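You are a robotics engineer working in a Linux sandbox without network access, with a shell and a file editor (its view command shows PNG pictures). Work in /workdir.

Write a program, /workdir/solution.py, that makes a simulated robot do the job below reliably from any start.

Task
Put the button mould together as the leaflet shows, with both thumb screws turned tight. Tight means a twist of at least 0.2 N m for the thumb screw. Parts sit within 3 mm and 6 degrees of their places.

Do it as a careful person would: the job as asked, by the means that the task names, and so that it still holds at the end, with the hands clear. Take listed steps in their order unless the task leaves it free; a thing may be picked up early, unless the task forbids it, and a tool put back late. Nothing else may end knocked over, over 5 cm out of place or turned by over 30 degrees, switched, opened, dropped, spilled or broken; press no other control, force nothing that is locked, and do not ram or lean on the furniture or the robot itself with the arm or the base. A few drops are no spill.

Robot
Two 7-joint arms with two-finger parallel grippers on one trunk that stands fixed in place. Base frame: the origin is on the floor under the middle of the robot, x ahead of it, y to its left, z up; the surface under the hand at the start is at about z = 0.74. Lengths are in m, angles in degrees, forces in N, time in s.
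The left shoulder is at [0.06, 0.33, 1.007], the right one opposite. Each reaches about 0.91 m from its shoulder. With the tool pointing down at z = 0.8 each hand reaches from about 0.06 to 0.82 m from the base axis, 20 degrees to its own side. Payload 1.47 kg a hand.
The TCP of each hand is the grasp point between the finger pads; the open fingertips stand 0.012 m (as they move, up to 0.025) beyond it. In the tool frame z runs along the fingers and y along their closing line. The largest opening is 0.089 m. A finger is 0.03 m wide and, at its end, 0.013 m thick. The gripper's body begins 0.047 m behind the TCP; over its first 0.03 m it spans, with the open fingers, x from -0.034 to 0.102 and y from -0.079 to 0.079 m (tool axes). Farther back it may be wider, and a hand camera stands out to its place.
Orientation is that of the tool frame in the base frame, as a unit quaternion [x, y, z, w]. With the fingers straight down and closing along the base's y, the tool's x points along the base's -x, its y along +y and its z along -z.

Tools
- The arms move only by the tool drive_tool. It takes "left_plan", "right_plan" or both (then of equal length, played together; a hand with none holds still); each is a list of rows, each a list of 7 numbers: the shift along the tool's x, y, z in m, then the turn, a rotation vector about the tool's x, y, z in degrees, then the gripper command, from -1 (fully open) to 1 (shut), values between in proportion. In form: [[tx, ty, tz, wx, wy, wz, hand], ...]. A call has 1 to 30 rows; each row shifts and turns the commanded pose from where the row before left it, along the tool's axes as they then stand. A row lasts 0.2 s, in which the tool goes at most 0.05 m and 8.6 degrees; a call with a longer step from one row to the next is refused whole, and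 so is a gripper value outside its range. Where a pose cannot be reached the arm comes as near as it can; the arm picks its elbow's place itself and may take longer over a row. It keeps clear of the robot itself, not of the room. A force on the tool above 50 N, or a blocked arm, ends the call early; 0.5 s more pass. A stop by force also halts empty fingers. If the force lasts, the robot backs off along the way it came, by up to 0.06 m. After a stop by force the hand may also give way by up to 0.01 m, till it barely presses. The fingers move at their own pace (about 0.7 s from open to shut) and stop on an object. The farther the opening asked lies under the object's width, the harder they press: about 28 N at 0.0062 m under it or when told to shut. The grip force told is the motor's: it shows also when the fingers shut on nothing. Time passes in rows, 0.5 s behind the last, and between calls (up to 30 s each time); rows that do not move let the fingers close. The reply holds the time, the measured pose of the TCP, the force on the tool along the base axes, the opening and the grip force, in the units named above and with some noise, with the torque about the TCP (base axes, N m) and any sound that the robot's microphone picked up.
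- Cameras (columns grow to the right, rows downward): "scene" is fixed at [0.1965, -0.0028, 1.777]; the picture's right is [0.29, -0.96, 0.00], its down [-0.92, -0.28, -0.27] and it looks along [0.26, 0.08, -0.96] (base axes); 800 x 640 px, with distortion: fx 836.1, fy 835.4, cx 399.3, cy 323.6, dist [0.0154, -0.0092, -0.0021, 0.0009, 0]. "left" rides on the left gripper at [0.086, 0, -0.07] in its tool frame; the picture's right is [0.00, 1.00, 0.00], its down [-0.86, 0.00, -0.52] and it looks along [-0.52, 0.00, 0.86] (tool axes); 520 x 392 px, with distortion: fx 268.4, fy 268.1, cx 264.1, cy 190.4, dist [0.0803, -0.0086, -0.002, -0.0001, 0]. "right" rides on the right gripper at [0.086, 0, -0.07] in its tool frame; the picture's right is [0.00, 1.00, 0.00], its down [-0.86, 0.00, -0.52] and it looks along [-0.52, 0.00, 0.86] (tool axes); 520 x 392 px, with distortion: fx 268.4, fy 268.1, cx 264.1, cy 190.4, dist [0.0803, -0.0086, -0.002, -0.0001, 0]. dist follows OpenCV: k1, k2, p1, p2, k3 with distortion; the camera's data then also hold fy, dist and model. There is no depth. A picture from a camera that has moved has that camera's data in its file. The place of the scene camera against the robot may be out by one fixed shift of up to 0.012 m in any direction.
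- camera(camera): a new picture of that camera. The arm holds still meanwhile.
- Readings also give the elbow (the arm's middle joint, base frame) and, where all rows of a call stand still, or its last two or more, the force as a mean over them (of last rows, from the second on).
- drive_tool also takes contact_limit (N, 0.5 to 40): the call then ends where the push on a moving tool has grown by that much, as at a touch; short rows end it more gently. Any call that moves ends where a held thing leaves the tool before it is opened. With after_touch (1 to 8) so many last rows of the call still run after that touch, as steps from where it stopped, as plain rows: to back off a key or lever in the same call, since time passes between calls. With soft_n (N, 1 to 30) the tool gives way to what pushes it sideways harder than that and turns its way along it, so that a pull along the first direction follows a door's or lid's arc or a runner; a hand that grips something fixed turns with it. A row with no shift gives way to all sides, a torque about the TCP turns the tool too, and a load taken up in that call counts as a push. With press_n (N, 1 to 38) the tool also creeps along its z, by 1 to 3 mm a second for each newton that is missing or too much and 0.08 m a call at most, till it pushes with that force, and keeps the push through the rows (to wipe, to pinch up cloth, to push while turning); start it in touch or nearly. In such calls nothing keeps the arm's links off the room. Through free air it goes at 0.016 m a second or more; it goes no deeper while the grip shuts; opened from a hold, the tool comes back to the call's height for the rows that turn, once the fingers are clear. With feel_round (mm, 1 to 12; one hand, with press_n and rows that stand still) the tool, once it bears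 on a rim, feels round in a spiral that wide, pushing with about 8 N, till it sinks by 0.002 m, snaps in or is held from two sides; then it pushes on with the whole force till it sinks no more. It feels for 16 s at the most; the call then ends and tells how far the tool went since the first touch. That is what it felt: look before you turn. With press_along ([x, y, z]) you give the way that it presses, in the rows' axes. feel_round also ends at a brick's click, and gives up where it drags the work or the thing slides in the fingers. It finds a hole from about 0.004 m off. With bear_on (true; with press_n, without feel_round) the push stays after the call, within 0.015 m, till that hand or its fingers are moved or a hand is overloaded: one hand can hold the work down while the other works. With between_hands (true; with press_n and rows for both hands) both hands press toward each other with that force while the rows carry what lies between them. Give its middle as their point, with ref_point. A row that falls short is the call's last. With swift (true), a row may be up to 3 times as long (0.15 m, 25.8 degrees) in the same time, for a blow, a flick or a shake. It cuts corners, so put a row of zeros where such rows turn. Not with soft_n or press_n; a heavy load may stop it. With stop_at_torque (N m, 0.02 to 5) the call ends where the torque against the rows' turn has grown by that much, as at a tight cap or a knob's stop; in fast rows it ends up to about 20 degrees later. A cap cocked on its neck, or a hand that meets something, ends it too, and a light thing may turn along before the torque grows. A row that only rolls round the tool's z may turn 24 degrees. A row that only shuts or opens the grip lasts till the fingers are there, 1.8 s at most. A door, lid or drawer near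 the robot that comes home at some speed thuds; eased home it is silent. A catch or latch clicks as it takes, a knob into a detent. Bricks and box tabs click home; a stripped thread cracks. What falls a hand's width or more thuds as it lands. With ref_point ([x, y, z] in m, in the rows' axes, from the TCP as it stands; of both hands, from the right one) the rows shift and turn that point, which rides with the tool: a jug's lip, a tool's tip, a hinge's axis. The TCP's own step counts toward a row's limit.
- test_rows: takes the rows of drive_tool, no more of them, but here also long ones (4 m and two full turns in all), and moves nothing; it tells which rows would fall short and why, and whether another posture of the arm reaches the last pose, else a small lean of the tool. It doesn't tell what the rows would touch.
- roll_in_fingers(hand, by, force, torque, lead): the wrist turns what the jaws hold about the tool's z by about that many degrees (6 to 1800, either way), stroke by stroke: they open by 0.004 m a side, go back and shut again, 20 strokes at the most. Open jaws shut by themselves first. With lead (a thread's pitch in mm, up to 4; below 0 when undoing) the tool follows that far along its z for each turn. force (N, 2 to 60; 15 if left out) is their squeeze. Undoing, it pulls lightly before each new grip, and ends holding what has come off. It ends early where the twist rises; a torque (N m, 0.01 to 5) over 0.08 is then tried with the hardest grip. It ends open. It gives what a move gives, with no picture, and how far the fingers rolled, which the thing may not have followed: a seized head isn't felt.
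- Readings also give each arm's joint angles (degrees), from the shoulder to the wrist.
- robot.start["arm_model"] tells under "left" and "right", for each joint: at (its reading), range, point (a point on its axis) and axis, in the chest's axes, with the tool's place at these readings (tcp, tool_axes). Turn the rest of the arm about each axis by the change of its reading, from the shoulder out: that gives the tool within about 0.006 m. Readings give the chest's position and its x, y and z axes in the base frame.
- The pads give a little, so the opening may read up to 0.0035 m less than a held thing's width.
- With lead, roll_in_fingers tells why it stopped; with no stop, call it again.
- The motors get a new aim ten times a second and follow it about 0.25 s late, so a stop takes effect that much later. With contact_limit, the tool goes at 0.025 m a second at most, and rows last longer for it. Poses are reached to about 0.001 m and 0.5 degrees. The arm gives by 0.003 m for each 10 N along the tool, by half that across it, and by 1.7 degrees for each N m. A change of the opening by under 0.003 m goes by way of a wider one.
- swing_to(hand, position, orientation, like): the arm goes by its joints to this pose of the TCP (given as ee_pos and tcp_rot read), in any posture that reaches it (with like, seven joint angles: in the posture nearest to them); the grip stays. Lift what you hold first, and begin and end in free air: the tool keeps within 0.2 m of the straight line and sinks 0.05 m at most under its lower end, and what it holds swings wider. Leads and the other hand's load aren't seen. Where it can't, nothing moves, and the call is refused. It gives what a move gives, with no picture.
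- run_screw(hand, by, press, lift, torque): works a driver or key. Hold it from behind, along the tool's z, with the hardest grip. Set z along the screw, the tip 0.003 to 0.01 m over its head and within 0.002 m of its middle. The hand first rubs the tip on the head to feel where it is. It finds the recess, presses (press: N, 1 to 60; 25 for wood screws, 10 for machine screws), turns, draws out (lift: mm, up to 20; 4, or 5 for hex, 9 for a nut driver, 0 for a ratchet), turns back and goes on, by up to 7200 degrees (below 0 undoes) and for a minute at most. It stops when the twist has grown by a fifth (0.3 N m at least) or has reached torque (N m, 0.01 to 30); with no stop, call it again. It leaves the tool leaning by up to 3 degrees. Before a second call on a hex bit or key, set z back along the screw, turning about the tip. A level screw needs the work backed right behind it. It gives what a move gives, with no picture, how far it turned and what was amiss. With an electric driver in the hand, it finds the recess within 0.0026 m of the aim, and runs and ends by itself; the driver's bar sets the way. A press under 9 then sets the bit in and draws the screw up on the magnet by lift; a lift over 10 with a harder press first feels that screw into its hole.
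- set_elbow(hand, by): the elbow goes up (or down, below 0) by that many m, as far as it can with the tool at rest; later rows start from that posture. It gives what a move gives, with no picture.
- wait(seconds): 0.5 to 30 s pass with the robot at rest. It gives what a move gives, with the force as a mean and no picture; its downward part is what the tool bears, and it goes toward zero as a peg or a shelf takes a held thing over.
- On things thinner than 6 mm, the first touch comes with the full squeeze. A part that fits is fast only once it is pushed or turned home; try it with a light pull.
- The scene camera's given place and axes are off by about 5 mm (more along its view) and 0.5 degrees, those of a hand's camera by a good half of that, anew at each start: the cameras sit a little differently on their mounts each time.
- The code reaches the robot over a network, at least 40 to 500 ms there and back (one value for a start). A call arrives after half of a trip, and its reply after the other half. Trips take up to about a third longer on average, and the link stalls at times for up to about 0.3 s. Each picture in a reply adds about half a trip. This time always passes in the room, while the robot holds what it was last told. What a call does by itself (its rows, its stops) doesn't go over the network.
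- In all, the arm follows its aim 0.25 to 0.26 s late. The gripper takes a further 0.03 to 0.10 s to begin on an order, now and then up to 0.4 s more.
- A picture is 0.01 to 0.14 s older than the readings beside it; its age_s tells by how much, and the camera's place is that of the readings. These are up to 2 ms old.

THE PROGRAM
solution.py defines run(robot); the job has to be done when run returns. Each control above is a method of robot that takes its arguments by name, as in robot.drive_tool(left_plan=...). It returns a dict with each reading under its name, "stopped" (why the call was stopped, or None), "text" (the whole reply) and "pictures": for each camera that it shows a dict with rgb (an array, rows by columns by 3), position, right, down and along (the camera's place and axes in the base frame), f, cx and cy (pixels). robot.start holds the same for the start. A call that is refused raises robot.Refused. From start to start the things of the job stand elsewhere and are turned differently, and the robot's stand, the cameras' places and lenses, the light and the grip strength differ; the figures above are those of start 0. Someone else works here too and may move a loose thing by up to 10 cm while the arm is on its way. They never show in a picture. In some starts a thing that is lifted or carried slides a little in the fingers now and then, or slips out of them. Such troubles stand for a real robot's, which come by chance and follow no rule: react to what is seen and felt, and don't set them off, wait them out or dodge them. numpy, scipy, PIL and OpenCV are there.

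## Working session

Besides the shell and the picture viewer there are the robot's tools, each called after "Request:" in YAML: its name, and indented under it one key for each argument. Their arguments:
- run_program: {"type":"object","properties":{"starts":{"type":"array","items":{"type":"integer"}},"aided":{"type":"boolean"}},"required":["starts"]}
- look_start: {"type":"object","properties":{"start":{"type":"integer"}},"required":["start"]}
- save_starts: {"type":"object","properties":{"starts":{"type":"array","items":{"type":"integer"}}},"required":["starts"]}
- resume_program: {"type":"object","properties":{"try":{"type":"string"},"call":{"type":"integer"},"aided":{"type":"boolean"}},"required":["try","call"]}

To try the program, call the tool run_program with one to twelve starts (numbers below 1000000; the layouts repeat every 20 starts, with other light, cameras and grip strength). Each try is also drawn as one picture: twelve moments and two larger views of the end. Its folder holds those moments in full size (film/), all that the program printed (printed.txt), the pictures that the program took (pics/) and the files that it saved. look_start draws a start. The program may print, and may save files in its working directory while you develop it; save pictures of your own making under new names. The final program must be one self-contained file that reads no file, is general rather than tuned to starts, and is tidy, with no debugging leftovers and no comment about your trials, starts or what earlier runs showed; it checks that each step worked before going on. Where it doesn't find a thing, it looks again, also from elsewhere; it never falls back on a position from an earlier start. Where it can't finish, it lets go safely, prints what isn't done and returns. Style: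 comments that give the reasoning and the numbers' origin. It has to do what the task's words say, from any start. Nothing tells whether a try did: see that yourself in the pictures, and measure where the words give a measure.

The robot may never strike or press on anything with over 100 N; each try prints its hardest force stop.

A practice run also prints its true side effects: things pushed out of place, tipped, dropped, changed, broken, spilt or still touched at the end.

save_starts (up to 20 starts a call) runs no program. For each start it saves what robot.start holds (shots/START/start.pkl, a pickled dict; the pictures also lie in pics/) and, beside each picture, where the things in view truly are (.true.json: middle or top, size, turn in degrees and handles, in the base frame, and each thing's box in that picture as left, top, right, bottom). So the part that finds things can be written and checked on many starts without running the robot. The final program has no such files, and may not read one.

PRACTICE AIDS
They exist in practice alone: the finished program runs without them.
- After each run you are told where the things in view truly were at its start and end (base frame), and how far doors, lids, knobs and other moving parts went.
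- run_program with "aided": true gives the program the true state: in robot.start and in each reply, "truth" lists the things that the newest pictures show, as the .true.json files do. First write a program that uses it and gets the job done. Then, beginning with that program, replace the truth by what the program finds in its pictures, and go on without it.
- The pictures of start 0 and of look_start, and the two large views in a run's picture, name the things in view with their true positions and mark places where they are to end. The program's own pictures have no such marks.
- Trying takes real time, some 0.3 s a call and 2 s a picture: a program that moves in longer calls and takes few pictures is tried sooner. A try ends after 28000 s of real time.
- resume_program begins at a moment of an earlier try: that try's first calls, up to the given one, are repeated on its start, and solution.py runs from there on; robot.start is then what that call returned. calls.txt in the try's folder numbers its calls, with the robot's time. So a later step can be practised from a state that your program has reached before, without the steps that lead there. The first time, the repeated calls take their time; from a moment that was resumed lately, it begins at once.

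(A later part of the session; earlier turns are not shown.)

```bash
cd /workdir; cat src/d_room.py src/e_plan.py
```

```text
# ---------------------------------------------------------------- keeping clear

class Room:
    """What is known of the bench, and how much room a hand or an arm has there."""

    def __init__(self, arms):
        self.arms = arms
        self.blocks = {}                # the pose of each flat thing
        self.loose, self.fitted = [], []
        self.plate_is_on = False
        self.rest = NOTHING             # points on the rest on which the plate came
        self.leaflet = None             # the middle of its lower edge, x pointing behind it
        self.front = .2                 # the bench's near edge
        # Until the wall on the left is seen: the left arm's shoulder surely has room to turn.
        self.wall = .45
        self.neighbour = -.45           # where the next workplace begins on the right

    def seat(self, kind, hole):
        return self.blocks[BASE] @ shift((*hole, kind.seat))

    def missing(self, kind):
        return kind.count - sum(part.kind is kind for part in self.loose + self.fitted)

    @property
    def window(self):
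        """The corners of the part of the bench where the job's things can be."""
        return (self.front, self.neighbour), (self.front + .6, self.wall - .015)

    def shapes(self, without=None, parts=True):
        """The leaflet, the next workplace, the blocks and the fitted parts as convex clouds of points."""
        back = LEAFLET_HEIGHT * np.tan(np.radians(LEAFLET_LEAN))
        # The leaflet is placed to about 8 mm, and its printed edge must not be taken for a pillar.
        section = ((-.015, 0), (back - .015, LEAFLET_HEIGHT), (back + .05, LEAFLET_HEIGHT), (back + .05, 0))
        shapes = [carry(self.leaflet, np.array([(x, side * LEAFLET_HALF, z)
                                                for (x, z), side in product(section, (-1, 1))]))]
        beside = product((self.front, self.front + .6), (self.neighbour, self.neighbour - .25), [BENCH])
        shapes.append(np.array([*beside]))
        shapes += [carry(pose, skin(block)) for block, pose in self.blocks.items() if block is not without]
        return shapes + [carry(part.pose, skin(part.kind)) for part in self.fitted if parts]

    def floor_at(self, points):
        """The height of the top block at each point, or else of the bench."""
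        floor = np.full(points.shape[:-1], BENCH)
        for block, pose in self.blocks.items():
            over = (abs((points - pose[:3, 3]) @ pose[:3, :2]) < block.half).all(-1)
            floor = np.maximum(floor, over * pose[2, 3])
        return floor

    def cloud(self, without=None, finished=False):
        """Points on everything on the bench, now or once the mould is `finished` but for its screws."""
        blocks, parts = dict(self.blocks), self.loose + self.fitted
        if finished:
            blocks[PLATE] = blocks[BASE] @ shift(PLATE_SEAT * Z)
            parts = [part for part in parts if part.kind is SCREW]
            parts += [Part(kind, self.seat(kind, hole))
                      for kind in (CORE, PIN, PILLAR) for hole in SEATS[kind]]
        points = [carry(pose, skin(block)) for block, pose in blocks.items() if block is not without]
        points += [carry(part.pose, skin(part.kind)) for part in parts if part is not without]
        return np.vstack([*points, self.rest])

    def hides(self, points, eye):
        """Whether other things hide more than a quarter of a thing's points from an eye."""
        cloud = self.cloud()
        others = cKDTree(cloud[cKDTree(points).query(cloud)[0] > .005])
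        rays = np.linspace(points[points[:, 2] > self.floor_at(points) + .003], eye, 70)
        return (others.query(rays)[0] < .003).any(0).mean() > .25

    def free_spots(self, cloud):
        """Places on the bench with room for a hand all round, the handiest first."""
        (x0, y0), (x1, y1) = self.window
        spots = np.array([*product(np.arange(x0 + .08, x1, .02), np.arange(y0 + .1, y1, .02), [BENCH])])
        room = np.minimum(self.gap_to_walls(spots) - .04, cKDTree(cloud[:, :2]).query(spots[:, :2])[0])
        # Both hands work best about 0.45 ahead and 0.2 to their own side.
        worth = np.minimum(room, .08) - .1 * np.hypot(spots[:, 0] - .45, abs(spots[:, 1]) - .2)
        chosen = []
        for k in np.argsort(-worth):
            if room[k] > .045 and all(apart(spots[k], spot) > .07 for spot in chosen):
                chosen.append(spots[k])
        return chosen[:5]

    def ways_out(self, part):
        """Shifts on a part's own floor that leave more room round some piece of it, the best first."""
        floor, cloud = self.floor_at(part.middle), self.cloud(part)
        others = cKDTree(cloud[cloud[:, 2] > floor + .003, :2])
        heights = np.linspace(.002, part.kind.length - .002, 12)
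        axis = carry(part.pose, heights[:, None] * Z)

        def gaps(way):
            x, y, _ = (axis + way).T
            return np.min([others.query(np.column_stack([x, y]))[0], self.gap_to_walls(axis + way),
                           x - self.front], 0) - part.kind.radius(heights)

        now, found = gaps(0), []
        for angle in range(0, 360, 10):
            worth = []
            for way in np.outer(np.arange(.005, .11, .005), turn(Z, angle)[:3, 0]):
                then = gaps(way)
                if then.min() < min(now.min(), .002) - .002 or self.floor_at(part.middle + way) != floor:
                    break
                # More than 4 cm of room is no gain, and a short push is surer than a long one.
                gain = then.clip(0, .04).mean() - now.clip(0, .04).mean() - .05 * np.linalg.norm(way)
                worth.append((gain, way))
            found += [max(worth, key=lambda pair: pair[0])] if worth else []
        return [way for gain, way in sorted(found, key=lambda pair: -pair[0]) if gain > .001]

    def gap_to_walls(self, points):
        """The distance of points from the wall, the next workplace and the leaflet with all behind it."""
        over = points[..., 2] - BENCH - LEAFLET_HEIGHT          # nothing on the bench is taller
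        gap = np.minimum(self.wall - points[..., 1], np.maximum(over, points[..., 1] - self.neighbour))
        if self.leaflet is None:        # until it is seen, it may stand anywhere well ahead
            return np.minimum(gap, np.maximum(over, .5 - points[..., 0]))
        x, y, z = np.moveaxis((points - self.leaflet[:3, 3]) @ self.leaflet[:3, :3], -1, 0)
        lean = np.radians(LEAFLET_LEAN)
        faces = [z * np.sin(lean) - x * np.cos(lean), abs(y) - LEAFLET_HALF, over]
        return np.minimum(gap, np.maximum.reduce(faces))

    def arm_gap(self, arm, joints, outline, now=False):
        """For each posture the least room of the arm, and of `outline` in its tool frame.

        The other arm is taken as it stands `now`, or else as resting.
        """
        centres, radii = arm.balls(joints)
        hand = carry(arm.forward(joints)[0], outline)
        points = np.concatenate([centres, hand], 1)
        radii = np.concatenate([radii, np.zeros(len(outline))])
        gap = self.gap_to_walls(points)
        # The trunk's mast stands just behind the robot's middle.
        gap = np.minimum(gap, np.hypot(points[..., 0] + .05, points[..., 1]) - .1)
        for other in self.arms:
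            # Each arm stands on a column that widens at the shoulder.
            x, y, z = np.moveaxis(points - other.points[0], -1, 0)
            column = np.maximum(np.hypot(x, y) - np.where(z > -.1, .1, .07), z - .06)
            first = 7 if other is arm else 0            # its own elbow belongs there
            gap[:, first:] = np.minimum(gap, column)[:, first:]
            if other is not arm:
                posture = (other.joints if now else other.resting)[None]
                theirs, sizes = other.balls(posture)
                theirs = np.vstack([theirs[0], carry(other.forward(posture)[0][0], -.05 * Z[None])])
                spans = np.linalg.norm(points[:, :, None] - theirs, axis=-1) - np.append(sizes, .12)
                gap = np.minimum(gap, spans.min(2) - .02)
        gap[:, :centres.shape[1]] = np.minimum(gap[:, :centres.shape[1]], centres[..., 2] - SAFE + .02)
        return (gap - radii).min(1)

    def hand_gap(self, poses, boxes, cloud):
        """For each tool pose the least room between the hand and the things on the bench."""
        near = cloud[np.linalg.norm(cloud - poses[:, :3, 3].mean(0), axis=1) < .2]
        middles, halves = boxes.mean(1), np.diff(boxes, axis=1)[:, 0] / 2
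        gaps = np.full(len(poses), .05)
        for k, pose in enumerate(poses):
            if len(near):
                beyond = abs(carry(inverse(pose), near)[:, None] - middles) - halves
                gaps[k] = min(.05, np.linalg.norm(np.maximum(beyond, 0), axis=2).min())
        # The bench itself is known to a fraction of a mm, so it gets 3 mm of credit.
        return np.minimum(gaps, carry(poses, corners_of(boxes))[..., 2].min(1) - BENCH + .003)

    def path_is_free(self, arm, postures):
        """Whether swings through these postures keep clear, or as clear as their ends are."""
        outline = np.vstack([corners_of(hand_boxes(arm.opening, arm.opening)), arm.load])
        path = np.vstack([np.linspace(a, b, int(abs(b - a).max() / .07) + 2)
                          for a, b in zip(postures, postures[1:])])
        gaps = self.arm_gap(arm, path, outline, now=True)
        lowest = carry(arm.forward(path)[0], outline)[..., 2].min(1)
        return (gaps.min() > min(.012, gaps[0], gaps[-1]) - .002
                and lowest.min() > min(SAFE, lowest[0], lowest[-1]) - .008)

    def route(self, arm, goal):
        """Postures to swing through to a goal posture: straight, else by way of open air."""
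        start = arm.joints
        if self.path_is_free(arm, [start, goal]):
            return [goal]
        ends = arm.forward(np.array([start, goal]))[0][:, :3, 3]
        high = max(BENCH + .25, ends[:, 2].max())
        spots = [(*ends.mean(0)[:2], high), (.45, .12 * arm.outward, high),
                 (.4, .2 * arm.outward, high + .08), (.5, 0, high + .08)]
        vias, reached = arm.postures(np.array([shift(spot) @ turn(Z, 180) @ DOWN for spot in spots]))
        vias = vias[reached & arm.within_limits(vias)]
        routes = []
        for via in vias:        # the wrist is turned on the way there, on the way on, or in between
            first, last = np.append(via[:6], start[6]), np.append(via[:6], goal[6])
            routes += [[(first + last) / 2], [first], [last], [first, last]]
        # A slanting hand with a long load may need a way round that none of these give.
        others = (start + goal) / 2 + np.random.default_rng(0).normal(0, .3, (400, 7))
        lift = arm.forward(others)[0][:, 2, 3] - ends[:, 2].max()
        for choice in (routes, others[arm.within_limits(others) & (lift > 0) & (lift < .15), None]):
            for way in sorted(([start, *route, goal] for route in choice),
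                              key=lambda way: len(way) * .5 + abs(np.diff(way, axis=0)).max(1).sum()):
                if self.path_is_free(arm, way):
                    return way[1:]
        return None

    def stances(self, arm, lows, highs, outline, start):
        """Postures at the high poses from which the arm can also go straight to the low ones.

        Gives (cost, index of the pose, posture), best first. The cost counts the joints' way
        from `start`, a low elbow, a twisted wrist and want of room; and a posture already tried
        in this step, so that a new attempt differs from the one that failed.
        """
        joints, good = arm.postures(highs)
        which = np.repeat(np.arange(len(highs)), len(arm.ELBOW_TURNS))
        good &= arm.within_limits(joints)
        joints, which = joints[good], which[good]
        if not len(joints):
            return []
        lower, good = joints, np.ones(len(joints), bool)
        gap = self.arm_gap(arm, joints, outline)
        for share in (.5, 1):
            lower, reached = arm.follow(lower, (highs + share * (lows - highs))[which], 5)
            good &= reached & arm.within_limits(lower)
            gap = np.minimum(gap, self.arm_gap(arm, lower, outline))
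        # Where joint 3 has to turn far, the shoulder is near its singularity and the elbow may go either way.
        good &= (gap > .008) & (abs(lower - joints) < (1, 1, .35, 1, 1, 1, 1)).all(1)
        _, points, axes = arm.forward(lower)
        cost = (abs(joints - start) @ (.15, .1, .15, .1, .1, .1, .12) + 3 * axes[:, 3, 2] ** 2
                + .3 * abs(lower[:, 4]) + .15 * abs(lower[:, 2]) + 60 * np.maximum(.03 - gap, 0)
                + 2 * np.maximum(np.radians(65) - lower[:, 3], 0))
        for tried in arm.tried:
            near = abs(joints - tried) < .35
            cost += .5 * near[:, :4].all(1) + near.all(1)
        return [(cost[k], which[k], joints[k]) for k in np.argsort(cost) if good[k]]


# ---------------------------------------------------------------- choosing a grip

DEEP = .010                     # a standing part's axis crosses the pads this far from their tips
ASIDES = (0, .006, -.006, .011, -.011)      # where room is short, a part is held off the pads' middle
EVERY_WAY = np.arange(0, 360, 15)
# Angles of the tool to a lying part's axis, the best first. To hold the part upright, it leans as much.
SLANTS = (42, 30, 54, 66)
CROSSWISE = (90, 81, 99, 111, 126, 141, *SLANTS)        # any angle serves to lay it down elsewhere


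@dataclass(eq=False)
class Reach:
    """One end of a carry: where the thing is, the tool's pose there and above, and the posture."""
    arm: Arm
    hold: np.ndarray            # the tool's pose in the thing's frame
    thing: np.ndarray
    high: np.ndarray
    joints: np.ndarray
    opening: float              # as wide as the neighbours allow
    crowding: float             # the share of the cost that comes from want of room round the hand
    cost: float

    @property
    def low(self):
        return self.thing @ self.hold


def standing_holds(kind):
    """Ways to hold an upright part, each with a penalty. The tool leans only to gain reach."""
    dislike = 20 if kind is PIN else 200        # of a grip aside; the pin's seat is close to two cores
    for tilt, aside in product((0, 15, -15, 30, -30), ASIDES[:3] if kind is PIN else ASIDES):
        angle = np.radians(tilt)
        height = kind.tips + DEEP * np.cos(angle) + PAD * abs(np.sin(angle))
        yield (abs(tilt) / 10 + dislike * abs(aside), shift(height * Z) @ turn(Y, tilt) @ DOWN
               @ shift((aside, 0, DEEP - tip_of(kind.width))))


def lying_holds(kind, tilts):
    """Ways to hold a lying part with the tool at these angles to its axis, each with a penalty.

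    The fingers' lowest corner stays 2 mm over the bench. The part then lies along a chord of the
    pads; the chord's middle is put at the pinch, and a short chord holds badly.
    """
    flat = Part(kind, lying_pose(kind, np.eye(4)))
    depth = min(flat.at(kind.pinch)[2] - BENCH - .002, .011)
    pad = np.array([(x, 0, tip_of(kind.width) - z)
                    for x, z in product(np.linspace(-PAD, PAD, 61), np.linspace(0, .03, 61))])
    if kind.width == kind.length:       # gripped end to end, the tool leans round the part's axis instead
        ways = [(abs(roll) / 15, turn(Z, roll) @ turn(Y, -90) @ DOWN @ turn(Z, flip), [0] if roll else ASIDES)
                for roll, flip in product((0, 20, -20, 35, -35), (90, -90))]
    else:
        ways = [(abs(tilt - tilts[0]) / 15, turn(Y, -tilt) @ DOWN @ turn(Z, flip), [0])
                for tilt, flip in product(tilts, (0, 180))]
    for penalty, turned, asides in ways:
        hold = shift(kind.pinch * Z) @ turned
        heights = carry(flat.pose @ hold, pad)[:, 2]
        chord = pad[abs(heights - heights.min() - depth) < .0004]
        penalty += 150 * max(0, .015 - np.linalg.norm(np.ptp(chord, axis=0)))
        for aside in asides:
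            yield penalty + 200 * abs(aside), hold @ shift(aside * X - chord.mean(0))


def best_reach(room, arm, thing, poses, hold, cloud, start, margins, lift):
    """The best of these poses of a thing at which to take or leave it with this hold.

    The hand comes straight down by at least `lift`, its fingers a margin wider than the thing on
    either side. It needs 1.5 mm of room, and less than 6 mm counts against a pose.
    """
    width, lows = thing.width, poses @ hold
    shoulder = np.linalg.norm(lows[:, :3, 3] - .3 * lows[:, :3, 2] - arm.points[0], axis=1)
    poses, lows = poses[shoulder < .8], lows[shoulder < .8]
    if not len(poses):
        return None
    penalties, openings = np.full(len(lows), np.inf), np.zeros(len(lows))
    widths = np.minimum(width + 2 * np.array(margins), WIDEST)
    for rank, opening in enumerate(widths):
        todo = penalties > .4 * rank
        if todo.any():
            boxes = hand_boxes(width, opening)
            gaps = np.min([room.hand_gap(shift(up * Z) @ lows[todo], boxes, cloud)
                           for up in (0, .03)], axis=0)
            penalty = np.where(gaps > .0015, .4 * rank + 500 * np.maximum(.006 - gaps, 0), np.inf)
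            openings[todo] = np.where(penalty < penalties[todo], opening, openings[todo])
            penalties[todo] = np.minimum(penalty, penalties[todo])
    free = np.flatnonzero(penalties < np.inf)
    if not len(free):
        return None
    rise = max(lift, SAFE - poses[0, 2, 3] + .01)       # the plate hangs 8 mm under its face
    highs = shift(rise * Z) @ lows[free]
    outline = corners_of(hand_boxes(width, widths[0]))
    found = [Reach(arm, hold, poses[free[k]], highs[k], joints, openings[free[k]],
                   penalties[free[k]], cost + penalties[free[k]])
             for cost, k, joints in room.stances(arm, lows[free], highs, outline, start)]
    return min(found, key=lambda reach: reach.cost, default=None)


def spun(pose, angles=EVERY_WAY):
    """A pose turned about its own axis: a round part looks the same in each of these."""
    return np.array([pose @ turn(Z, angle) for angle in angles])


def plan_carry(room, thing, sources, targets, holds, cloud, arm):
    """The hold that suits both ends of a carry best: a Reach for each, or None."""
    best, least = None, np.inf
    for penalty, hold in sorted(holds, key=lambda hold: hold[0]):
        if penalty + .5 > least:
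            break
        take = best_reach(room, arm, thing, sources, hold, cloud, arm.joints, (.011, .007, .004), .1)
        if take is None or penalty + take.cost > least:
            continue
        leave = best_reach(room, arm, thing, targets, hold, cloud, take.joints, (.004, .0025), .1)
        if leave is not None and penalty + take.cost + leave.cost < least:
            best, least = (take, leave), penalty + take.cost + leave.cost
    return best


def plan_push(room, part, arm):
    """A Reach that sets the shut fingers behind a part, flat or edge on, and their stroke; or None."""
    points, cloud = carry(part.pose, skin(part.kind)), room.cloud(part)
    shut, boxes = replace(part.kind, width=0.), hand_boxes(0, 0)
    for tilt, yaw, way, aside in product((0, 20, -20), (0, 90), room.ways_out(part), ASIDES):
        place = shift(part.middle) @ turn(Z, np.degrees(np.arctan2(way[1], way[0])) - 90) @ shift(aside * X)
        hold = turn(X, tilt) @ turn(Z, yaw) @ DOWN @ shift(-tip_of(0) * Z)
        # The fingertips start 4 mm behind the part and 3 mm over its floor.
        wide, long, _ = abs(carry(hold, corners_of(boxes[2:4]))).max(0)
        x, y, _ = carry(inverse(place), points).T
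        start = place @ shift((y[abs(x) < wide].min() - long - .004) * Y)
        start[2, 3] = room.floor_at(part.middle) + .003 - carry(hold, corners_of(boxes))[:, 2].min()
        stroke = way + .004 * unit(way)
        passed = np.vstack([points, *(cloud - share * stroke for share in np.linspace(0, 1, 6))])
        for flipped in (hold, hold @ turn(Z, 180)):
            if reach := best_reach(room, arm, shut, start[None], flipped, passed, arm.joints, (0,), .1):
                end, reached = arm.follow(reach.joints[None], (shift(stroke) @ reach.low)[None], 8)
                if reached & arm.within_limits(end) & (room.arm_gap(arm, end, corners_of(boxes)) > .008):
                    return reach, stroke
    return None
```

```bash
cd /workdir; cat src/f_view.py src/g_find.py
```

```text
# ---------------------------------------------------------------- pictures

def ramp(value, low, high):
    return np.clip((value - low) / (high - low), 0, 1)


def paint(mask, points, value):
    cv2.fillConvexPoly(mask, cv2.convexHull(np.clip(points, -4000, 4000).round().astype(np.int32)), value)


class View:
    """A hand camera's picture.

    It is placed by the hand's own readings, not by the place that comes with it: for the right
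    arm the two differ by 1.5 mm, more than a hole forgives.
    """

    def __init__(self, arm, picture, other):
        self.arm, self.tool, self.lens = arm, arm.pose, picture
        self.rgb = picture["rgb"].astype(np.float32)
        self.clear = np.ones(self.rgb.shape[:2], np.uint8)      # where no hand or arm is in the way
        knuckles = [[(-PAD, .012 * side, -.085), (PAD, .07 * side, -.045)] for side in (-1, 1)]
        for box in [*hand_boxes(arm.opening, arm.opening)[2:], *np.array(knuckles)]:
            paint(self.clear, self.project(carry(self.tool, corners_of([box]))), 0)
        self.clear[-12:] = 0                                    # the gripper's body
        cube = np.array([*product((-1, 1), repeat=3)])
        centres, radii = other.balls(other.joints[None])
        hand = [carry(other.pose, corners_of([box])) for box in hand_boxes(0, WIDEST)]
        self.clear &= 1 - self.shadow([*(centres[0, :, None] + radii[:, None, None] * cube), *hand])
        self.clear = cv2.erode(self.clear, np.ones((7, 7)))
        self.cues = self.colour_cues()

    def tone(self, thing):
        """An image in which the thing is brighter than all around it, if there is one.

        A spring's coils are full of edges and its outline is lost in its shadow, but it is bluer
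        than anything else.
        """
        if thing == SPRING:
            return 80 * np.log((self.rgb[..., 2] + 6) / (self.rgb[..., 1] + 6))
        return self.rgb[..., 0] if isinstance(thing, Block) else None

    def colour_cues(self):
        """Maps from 0 to 1 of each material.

        In logs of red and of blue over green, the mat reads (-0.72, -0.4), grey (0.05, -0.1),
        copper (0.58, -0.67), brass (0.3, -0.9) and the springs (-0.36, 0.37); the light and the
        camera move these by up to 0.1. Brightness is taken against the mat's.
        """
        red, green, blue = np.moveaxis(np.log(cv2.GaussianBlur(self.rgb, (0, 0), .7) + 6), -1, 0)
        warm, cool = red - green, blue - green
        mat = self.clear & (warm <= np.percentile(warm[self.clear > 0], 15))
        bright = green - np.median(green[mat > 0])
        plain = np.minimum(ramp(cool, .15, 0), ramp(warm - cool, .65, .45))
        return {"mat": np.minimum(ramp(warm, -.3, -.42), plain),
                "pale": np.minimum(ramp(bright, -.5, .05), ramp(warm, -.22, -.05)),
                "copper": ramp(warm - cool, .45, .75),
                "blue": ramp(cool, 0, .18),
                "black": np.minimum(plain, np.maximum(   # a screw's end faces mirror the mat
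                    np.minimum(ramp(warm, -.4, -.15), ramp(bright, .25, -.15)), ramp(bright, -.7, -1.1)))}

    def place(self, mount=None):
        return self.tool @ self.arm.camera @ nudge(self.arm.mount if mount is None else mount)

    def project(self, points, mount=None):
        """Pixels (column, row) of points in the base frame; OpenCV's lens model."""
        place = self.place(mount)
        x, y, z = np.moveaxis((points - place[:3, 3]) @ place[:3, :3], -1, 0)
        x, y = x / np.maximum(z, 1e-4), y / np.maximum(z, 1e-4)
        k1, k2, p1, p2, k3 = self.lens["dist"]
        r2 = np.minimum(x * x + y * y, 2.5)             # beyond the picture's corners it would fold
        radial = 1 + r2 * (k1 + r2 * (k2 + r2 * k3))
        xy, xx, yy = np.clip(x * y, -2, 2), np.minimum(x * x, 2), np.minimum(y * y, 2)
        return np.stack([self.lens["f"] * (x * radial + 2 * p1 * xy + p2 * (r2 + 2 * xx)) + self.lens["cx"],
                         self.lens["fy"] * (y * radial + 2 * p2 * xy + p1 * (r2 + 2 * yy)) + self.lens["cy"]],
                        -1)

    def sample(self, image, pixels):
        """An image's values at pixels in a two-dimensional array; 0 outside the picture."""
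        return cv2.remap(image.astype(np.float32), np.clip(pixels, -9, 999).astype(np.float32), None,
                         cv2.INTER_LINEAR)

    def sees(self, points):
        return self.sample(self.clear, self.project(points)[None])[0] > .99

    def shadow(self, shapes):
        """A mask of where these convex clouds of points stand in the picture."""
        mask = np.zeros_like(self.clear)
        for points in shapes:
            if (carry(inverse(self.place()), points)[:, 2] > .02).all():
                paint(mask, self.project(points), 1)
        return mask

    def past(self, shapes, point=None):
        """The same view, blind where these shapes stand; with a point, only those nearer than it."""
        view, eye = copy(self), self.place()[:3, 3]
        shapes = [shape for shape in shapes if point is None or apart(eye, shape.mean(0)) < apart(eye, point)]
        view.clear = self.clear & (1 - self.shadow(shapes))
        return view


# ---------------------------------------------------------------- finding things roughly

class Chart:
    """One cue on a level plane, put together from several views. Rows run along x, columns along y."""

    def __init__(self, views, cue, height, window, step, hidden=()):
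        self.step = step
        xs, ys = (np.arange(a, b, step) for a, b in zip(*window))
        self.grid = np.stack(np.meshgrid(xs, ys, [BENCH + height], indexing="ij"), -1)[:, :, 0]
        total, seen, self.most = np.zeros((3, len(xs), len(ys)), np.float32)
        for view in views:
            pixels = view.project(self.grid)
            # Steep views count most: in them a tall thing covers little but its own place.
            steep = unit(view.place()[:3, 3] - self.grid)[..., 2]
            weight = view.sample(view.clear > view.shadow(hidden), pixels) * (steep > .45) * steep ** 6
            values = view.sample(view.cues[cue], pixels)
            if cue == "copper":         # a flat top may glare white; the other views then decide
                weight *= view.sample(view.rgb[..., 1] < .8 * view.rgb[..., 1].max(), pixels)
            total += weight * values
            seen += weight
            self.most = np.maximum(self.most, values * (weight > 0))
        self.values = total / np.maximum(seen, 1e-6)

    def match(self, pattern, reach, angles, count):
        """The best places of a pattern, a function of x and y in its own frame: (score, pose)."""
        ticks = self.step * np.arange(-int(reach / self.step), int(reach / self.step) + 1)
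        x, y = np.meshgrid(ticks, ticks, indexing="ij")
        best, turned = np.full(self.values.shape, -9.), np.zeros(self.values.shape)
        for angle in angles:
            c, s = np.cos(np.radians(angle)), np.sin(np.radians(angle))
            score = cv2.filter2D(self.values, -1, pattern(c * x + s * y, c * y - s * x).astype(np.float32),
                                 borderType=cv2.BORDER_CONSTANT)
            turned[score > best] = angle
            best = np.maximum(best, score)
        found = []
        for _ in range(count):
            peak = np.unravel_index(best.argmax(), best.shape)
            found.append((best[peak], shift(self.grid[peak]) @ turn(Z, turned[peak])))
            best[np.linalg.norm(self.grid - self.grid[peak], axis=2) < max(.018, reach / 2)] = -9
        return found


def share(region):
    return region / max(region.sum(), 1)


def block_pattern(block):
    """Scores 1 for a pale face with dark holes and a dark margin."""
    def pattern(x, y):
        beyond = np.maximum(abs(x) - block.half[0], abs(y) - block.half[1])
        holes = np.any([np.hypot(x - a, y - b) < radius for a, b, radius in block.holes], axis=0)
        weight = min(.5, 6 * holes.sum() / (beyond < 0).sum())
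        return (share((beyond < 0) & ~holes) - weight * share(holes)
                - (1 - weight) * share((beyond > 0) & (beyond < .012)))
    return pattern


def leaflet_pattern(x, y):
    """The lowest 3 cm of the leaflet, with bare mat before and beside it."""
    sheet = (x > 0) & (x < .03) & (abs(y) < LEAFLET_HALF)
    before = (x < 0) & (x > -.02) & (abs(y) < LEAFLET_HALF)
    beside = (x > 0) & (x < .02) & (abs(y) > LEAFLET_HALF) & (abs(y) < LEAFLET_HALF + .04)
    return share(sheet) - .8 * share(before) - .2 * share(beside)


def standing_pattern(kind):
    def pattern(x, y):
        beyond = np.hypot(x, y) - kind.radius(kind.face)
        return share(beyond < 0) - .7 * share((beyond > .002) & (beyond < .008))
    return pattern


def lying_pattern(kind):
    def pattern(x, y):
        beyond = np.maximum(abs(y) - kind.radius(x + kind.length / 2), abs(x) - kind.length / 2)
        return share(beyond < 0) - share((beyond > .002) & (beyond < .008))
    return pattern


def lying_pose(kind, middle):
    """The pose of a part that lies with its middle at this place and its top toward the place's x.

    It rests on its widest ring and, if it is top-heavy like a screw, on its foot.
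    """
    widest = max(kind.profile, key=lambda ring: ring[1])
    rise = np.arctan2(widest[1] - kind.radius(.001), widest[0]) if kind == SCREW else 0
    axis = np.cos(rise) * middle[:3, 0] + np.sin(rise) * Z
    level = BENCH + widest[1] * np.cos(rise) + (kind.length / 2 - widest[0]) * np.sin(rise)
    return along(np.append(middle[:2, 3], level) - kind.length / 2 * axis, axis)


# ---------------------------------------------------------------- measuring by edges

def circle(count):
    """Points on a unit circle, and its tangents there."""
    angles = np.linspace(0, 2 * np.pi, count, endpoint=False)
    points = np.column_stack([np.cos(angles), np.sin(angles), 0 * angles])
    return points, np.cross(Z, points)


def block_outline(block, rim):
    """Points on the edges of a block's face, and tangents that have the face on their right."""
    points, tangents = [], []
    for x, y, radius in block.holes:
        ring, tangent = circle(int(12 + 1500 * radius))
        points.append((x, y, 0) + radius * ring)
        tangents.append(tangent)
    corners = np.array([(1, 1, 0), (1, -1, 0), (-1, -1, 0), (-1, 1, 0), (1, 1, 0)]) * (*block.half, 0)
    for a, b in zip(corners, corners[1:]) if rim else ():
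        points.append(np.linspace(a, b, int(np.linalg.norm(b - a) / .005))[1:-1])
        tangents.append(np.tile(unit(b - a), (len(points[-1]), 1)))
    return np.vstack(points), np.vstack(tangents)


def part_shapes(kind, pose):
    """A part as a row of convex pieces."""
    hoops = carry(pose, rings(kind, 24))
    return [np.vstack(pair) for pair in zip(hoops, hoops[1:])]


def part_outline(kind, pose, view, floor):
    """Points on a round part's outline above the floor, and tangents that have it on their right."""
    eye = carry(inverse(pose), view.place()[None, :3, 3])[0]
    heights = np.arange(.0015, kind.length - .001, .002)
    radii = kind.radius(heights)
    slopes = (kind.radius(heights + .0005) - kind.radius(heights - .0005)) / .001
    grazing = (radii + slopes * (eye[2] - heights)) / np.hypot(*eye[:2])    # cosine of the flank's angle
    flank = (abs(slopes) < .6) & (abs(grazing) < .95)
    points, tangents, faces = [], [], []
    for side in (-1, 1):
        angles = np.arctan2(eye[1], eye[0]) + side * np.arccos(grazing[flank])
        outward = np.column_stack([np.cos(angles), np.sin(angles), 0 * angles])
        points.append(radii[flank, None] * outward + heights[flank, None] * Z)
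        tangents.append(slopes[flank, None] * outward + Z)
        faces.append(np.zeros(len(angles), bool))
    for height in kind.rims:
        ring, tangent = circle(int(16 + 1800 * kind.radius(height)))
        points.append(kind.radius(height) * ring + height * Z)
        tangents.append(tangent)
        # The rim of an end that faces the camera shows all round.
        faces.append(np.full(len(ring), kind != SPRING and height == kind.face and eye[2] > height + .01))
    points, tangents, faces = map(np.concatenate, (points, tangents, faces))
    placed = carry(pose, points)
    pixels, normals = across(view, placed, tangents @ pose[:3, :3].T)
    beside = view.sample(view.shadow(part_shapes(kind, pose)), pixels + 1.6 * np.array([normals, -normals]))
    keep = (faces | (beside.min(0) < .5)) & (placed[:, 2] > floor)
    tangents[beside[0] < beside[1]] *= -1
    return points[keep], tangents[keep]


def across(view, points, tangents):
    """The pixels of points on an edge, and the unit directions across it in the picture."""
    pixels = view.project(points)
    way = unit(view.project(points + 1e-4 * tangents) - pixels + 1e-9)
    return pixels, np.column_stack([-way[:, 1], way[:, 0]])


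def edges_near(view, pixels, normals, reach, tone):
    """How far along each normal the strongest edge lies, to a fraction of a pixel; and if one does.

    The tone must grow along the normal; without one, any change of colour counts.
    """
    steps = np.arange(-reach - 2, reach + 2.01, .25)
    image = view.rgb if tone is None else tone
    lines = view.sample(image, pixels[:, None] + steps[:, None] * normals[:, None])
    slopes = 4 * gaussian_filter1d(lines, 3, axis=1, order=1)[:, 7:-7]
    if tone is None:
        slopes, lines = np.linalg.norm(slopes, axis=2) / np.sqrt(3), lines.mean(2)
    steps = steps[7:-7]
    before, middle, after = slopes[:, :-2], slopes[:, 1:-1], slopes[:, 2:]
    peaks = np.where((middle >= before) & (middle > after), middle, 0)
    pick = np.arange(len(pixels)), (peaks * np.exp(-.7 * (steps[1:-1] / reach) ** 2)).argmax(1)
    bend = np.minimum(before[pick] - 2 * middle[pick] + after[pick], -1e-6)
    offsets = steps[1:-1][pick[1]] + .25 * np.clip(.5 * (before[pick] - after[pick]) / bend, -1, 1)
    return offsets, peaks[pick] > 1.2 + .02 * abs(lines).mean(1)      # the grain stays under this


SLIDE, SLIDE_AND_TURN, STAND_FREE = np.eye(6)[:2], np.eye(6)[[0, 1, 5]], np.eye(6)[[0, 1, 2, 5]]


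def fit(views, thing, pose, freedoms, doubt, floor=0., calibrate=False):
    """Moves a thing's pose until its edges lie on those in the pictures.

    `freedoms` are rows of shifts and turns in the base's axes, and `doubt` is how far off the
    pose may be. With `calibrate`, the camera's place on the hand is fitted too. Gives the pose and
    the share of its edges that were found within a pixel.
    """
    flat, arm = isinstance(thing, Block), views[0].arm
    middle = shift(pose[:3, 3] + (0 if flat else thing.length / 2 * pose[:3, 2]))
    count, first = len(freedoms), pose

    def moved(x):
        return middle @ nudge(x[:count] @ freedoms) @ inverse(middle) @ first

    def marks(pose, doubt):
        for view in views:
            points, tangents = (block_outline(thing, not calibrate) if flat
                                else part_outline(thing, pose, view, floor))
            seen = view.sees(carry(pose, points)) if len(points) else []
            if np.sum(seen) > 8:
                pixels, normals = across(view, carry(pose, points[seen]), tangents[seen] @ pose[:3, :3].T)
                reach = max(1.5, doubt * view.lens["f"] / np.linalg.norm(view.place()[:3, 3] - middle[:3, 3]))
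                tone = view.tone(thing)
                offsets, found = edges_near(view, pixels, normals, reach, tone)
                if tone is not None and found.any():    # a bright thing blooms by up to a pixel all round
                    offsets -= np.clip(np.median(offsets[found]), -1, 1)
                yield view, points[seen], pixels + offsets[:, None] * normals, normals, found, offsets, reach

    def misfit(x, marked):
        errors = [((view.project(carry(moved(x), points), x[count:] if calibrate else None) - edges)
                   * normals).sum(1)[found] / max(.3, reach / 4)
                  for view, points, edges, normals, found, _, reach in marked]
        return np.concatenate([*errors, x / .01])       # what the edges leave open stays as it was

    x = np.zeros(count + 6 * calibrate)
    if calibrate:
        x[count:] = arm.mount
    for share_of_doubt in (1, .6, .35, .2, .1):
        x = least_squares(misfit, x, args=([*marks(moved(x), doubt * share_of_doubt)],), loss="cauchy",
                          x_scale=1e-3, max_nfev=12).x
        if calibrate:
            arm.mount = x[count:]
    hits = [found & (abs(offsets) < 1) for *_, found, offsets, _ in marks(moved(x), 0)]
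    return moved(x), np.concatenate(hits).mean() if hits else 0.


# ---------------------------------------------------------------- finding the things

REACHABLE = ((.1, -.62), (.98, .68))    # the corners of what both hands can reach


def steepest(views, point, count=3):
    """The views that show a point most nearly from above."""
    showing = [view for view in views if view.sees(point[None])[0]]
    return sorted(showing, key=lambda view: -unit(view.place()[:3, 3] - point)[2])[:count]


def brightness(views, points):
    return np.mean([view.sample(view.rgb[..., 0], view.project(points)[None])[0] for view in views], 0)


def find_limits(room, views):
    """Finds the leaflet and the mat's ends: the bench's edge, the wall and the next workplace."""
    chart = Chart(views, "mat", 0, REACHABLE, .003)
    mat, xs, ys = chart.most > .5, chart.grid[:, 0, 0], chart.grid[0, :, 1]
    rows = mat.mean(1) > .2
    front = xs[rows.argmax()]
    columns = mat[(xs > front + .03) & (xs < front + .35)].mean(0) > .6
    if not (rows.any() and columns.any()):
        return False
    room.front, room.neighbour, room.wall = front, ys[columns].min(), ys[columns].max()
    chart = Chart(views, "pale", 0, room.window, .004)
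    (score, pose), = chart.match(leaflet_pattern, LEAFLET_HALF + .05, range(-40, 41), 1)
    note("limits", room.front, room.neighbour, room.wall, pose[:2, 3], score)  # DEV
    room.leaflet = pose if score > .6 else None
    return score > .6


def find_block(room, views, block):
    """Puts a block into the room, if the views show it."""
    room.blocks.pop(block, None)
    chart = Chart(views, "pale", block.top, room.window, .002, room.shapes(parts=False))
    best, most = None, .6
    for _, guess in chart.match(block_pattern(block), np.hypot(*block.half) + .012,
                                range(0, 360 if block is RACK else 180, 4), 3):
        above = steepest(views, guess[:3, 3], 1)
        if above and room.floor_at(guess[:3, 3]) == BENCH:
            # With its height left free, the fit forgives a camera that is not yet calibrated.
            pose, score = fit(above, block, guess, STAND_FREE, .008)
            if score > most and abs(pose[2, 3] - guess[2, 3]) < (.02 if block is PLATE else .012):
                best, most = shift((guess[2, 3] - pose[2, 3]) * Z) @ pose, score
    if best is None:
        return
    above = steepest(views, best[:3, 3], 2)
    if block in (BASE, PLATE):          # their ends differ only by the pin's hole, which shows dark
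        (x, y), = PIN_HOLES
        hole, opposite = brightness(above[:1], carry(best, np.array([(x, y, 0), (-x, -y, 0)])))
        best = best @ turn(Z, 180 * (hole > opposite))
    room.blocks[block], _ = fit(above, block, best, SLIDE_AND_TURN, .003)
    if block is PLATE and len(room.rest):
        # It may have come off its rest. Views from afar tell its slope to 0.5 degrees, its height to 2 mm.
        pose, score = fit(steepest(views, best[:3, 3]), block, room.blocks[block], np.eye(6), .008)
        if score > .8 and (lean_of(pose) > 2 or abs(pose[2, 3] - best[2, 3]) > .005):
            room.blocks[block] = pose


def measure(room, views, part, doubt):
    """The part as the views show it near where it is thought to be."""
    pose, score = fit(views, part.kind, part.pose, SLIDE if part.stands else SLIDE_AND_TURN, doubt,
                      room.floor_at(np.array([part.at(0), part.at(part.kind.length)])).min() + .001)
    return Part(part.kind, pose, score)


def guesses(room, views, kind, standing, window):
    """Parts that the colours suggest, standing or lying on the bench."""
    height = kind.face if standing else kind.width / 2
    hidden = [shape for shape in room.shapes() if not BENCH < shape[:, 2].max() < BENCH + height]
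    chart = Chart(views, kind.cue, height, window, .002, hidden)
    if standing:
        places = chart.match(standing_pattern(kind), .024, [0], kind.count + 5)
    else:
        places = chart.match(lying_pattern(kind), kind.length / 2 + .012, range(0, 360, 8), kind.count + 5)
    places = [place for score, place in places if score > .2 and room.floor_at(place[:3, 3]) == BENCH]
    if standing:
        return [Part(kind, shift((*place[:2, 3], BENCH))) for place in places]
    flips = (0, 45, 90, 135) if kind is SPRING else (0, 180)    # from above, a lying spring is a square
    return [Part(kind, lying_pose(kind, place @ turn(Z, flip))) for place in places for flip in flips]


def homes(room, kind):
    """The pillars come in their rack, and the pin in its block."""
    block, places = {PILLAR: (RACK, RACK_PLACES), PIN: (STAND, ((0, 0),))}.get(kind, (None, ()))
    return [Part(kind, room.blocks[block] @ shift((*place, -block.top))) for place in places
            if block in room.blocks]
```

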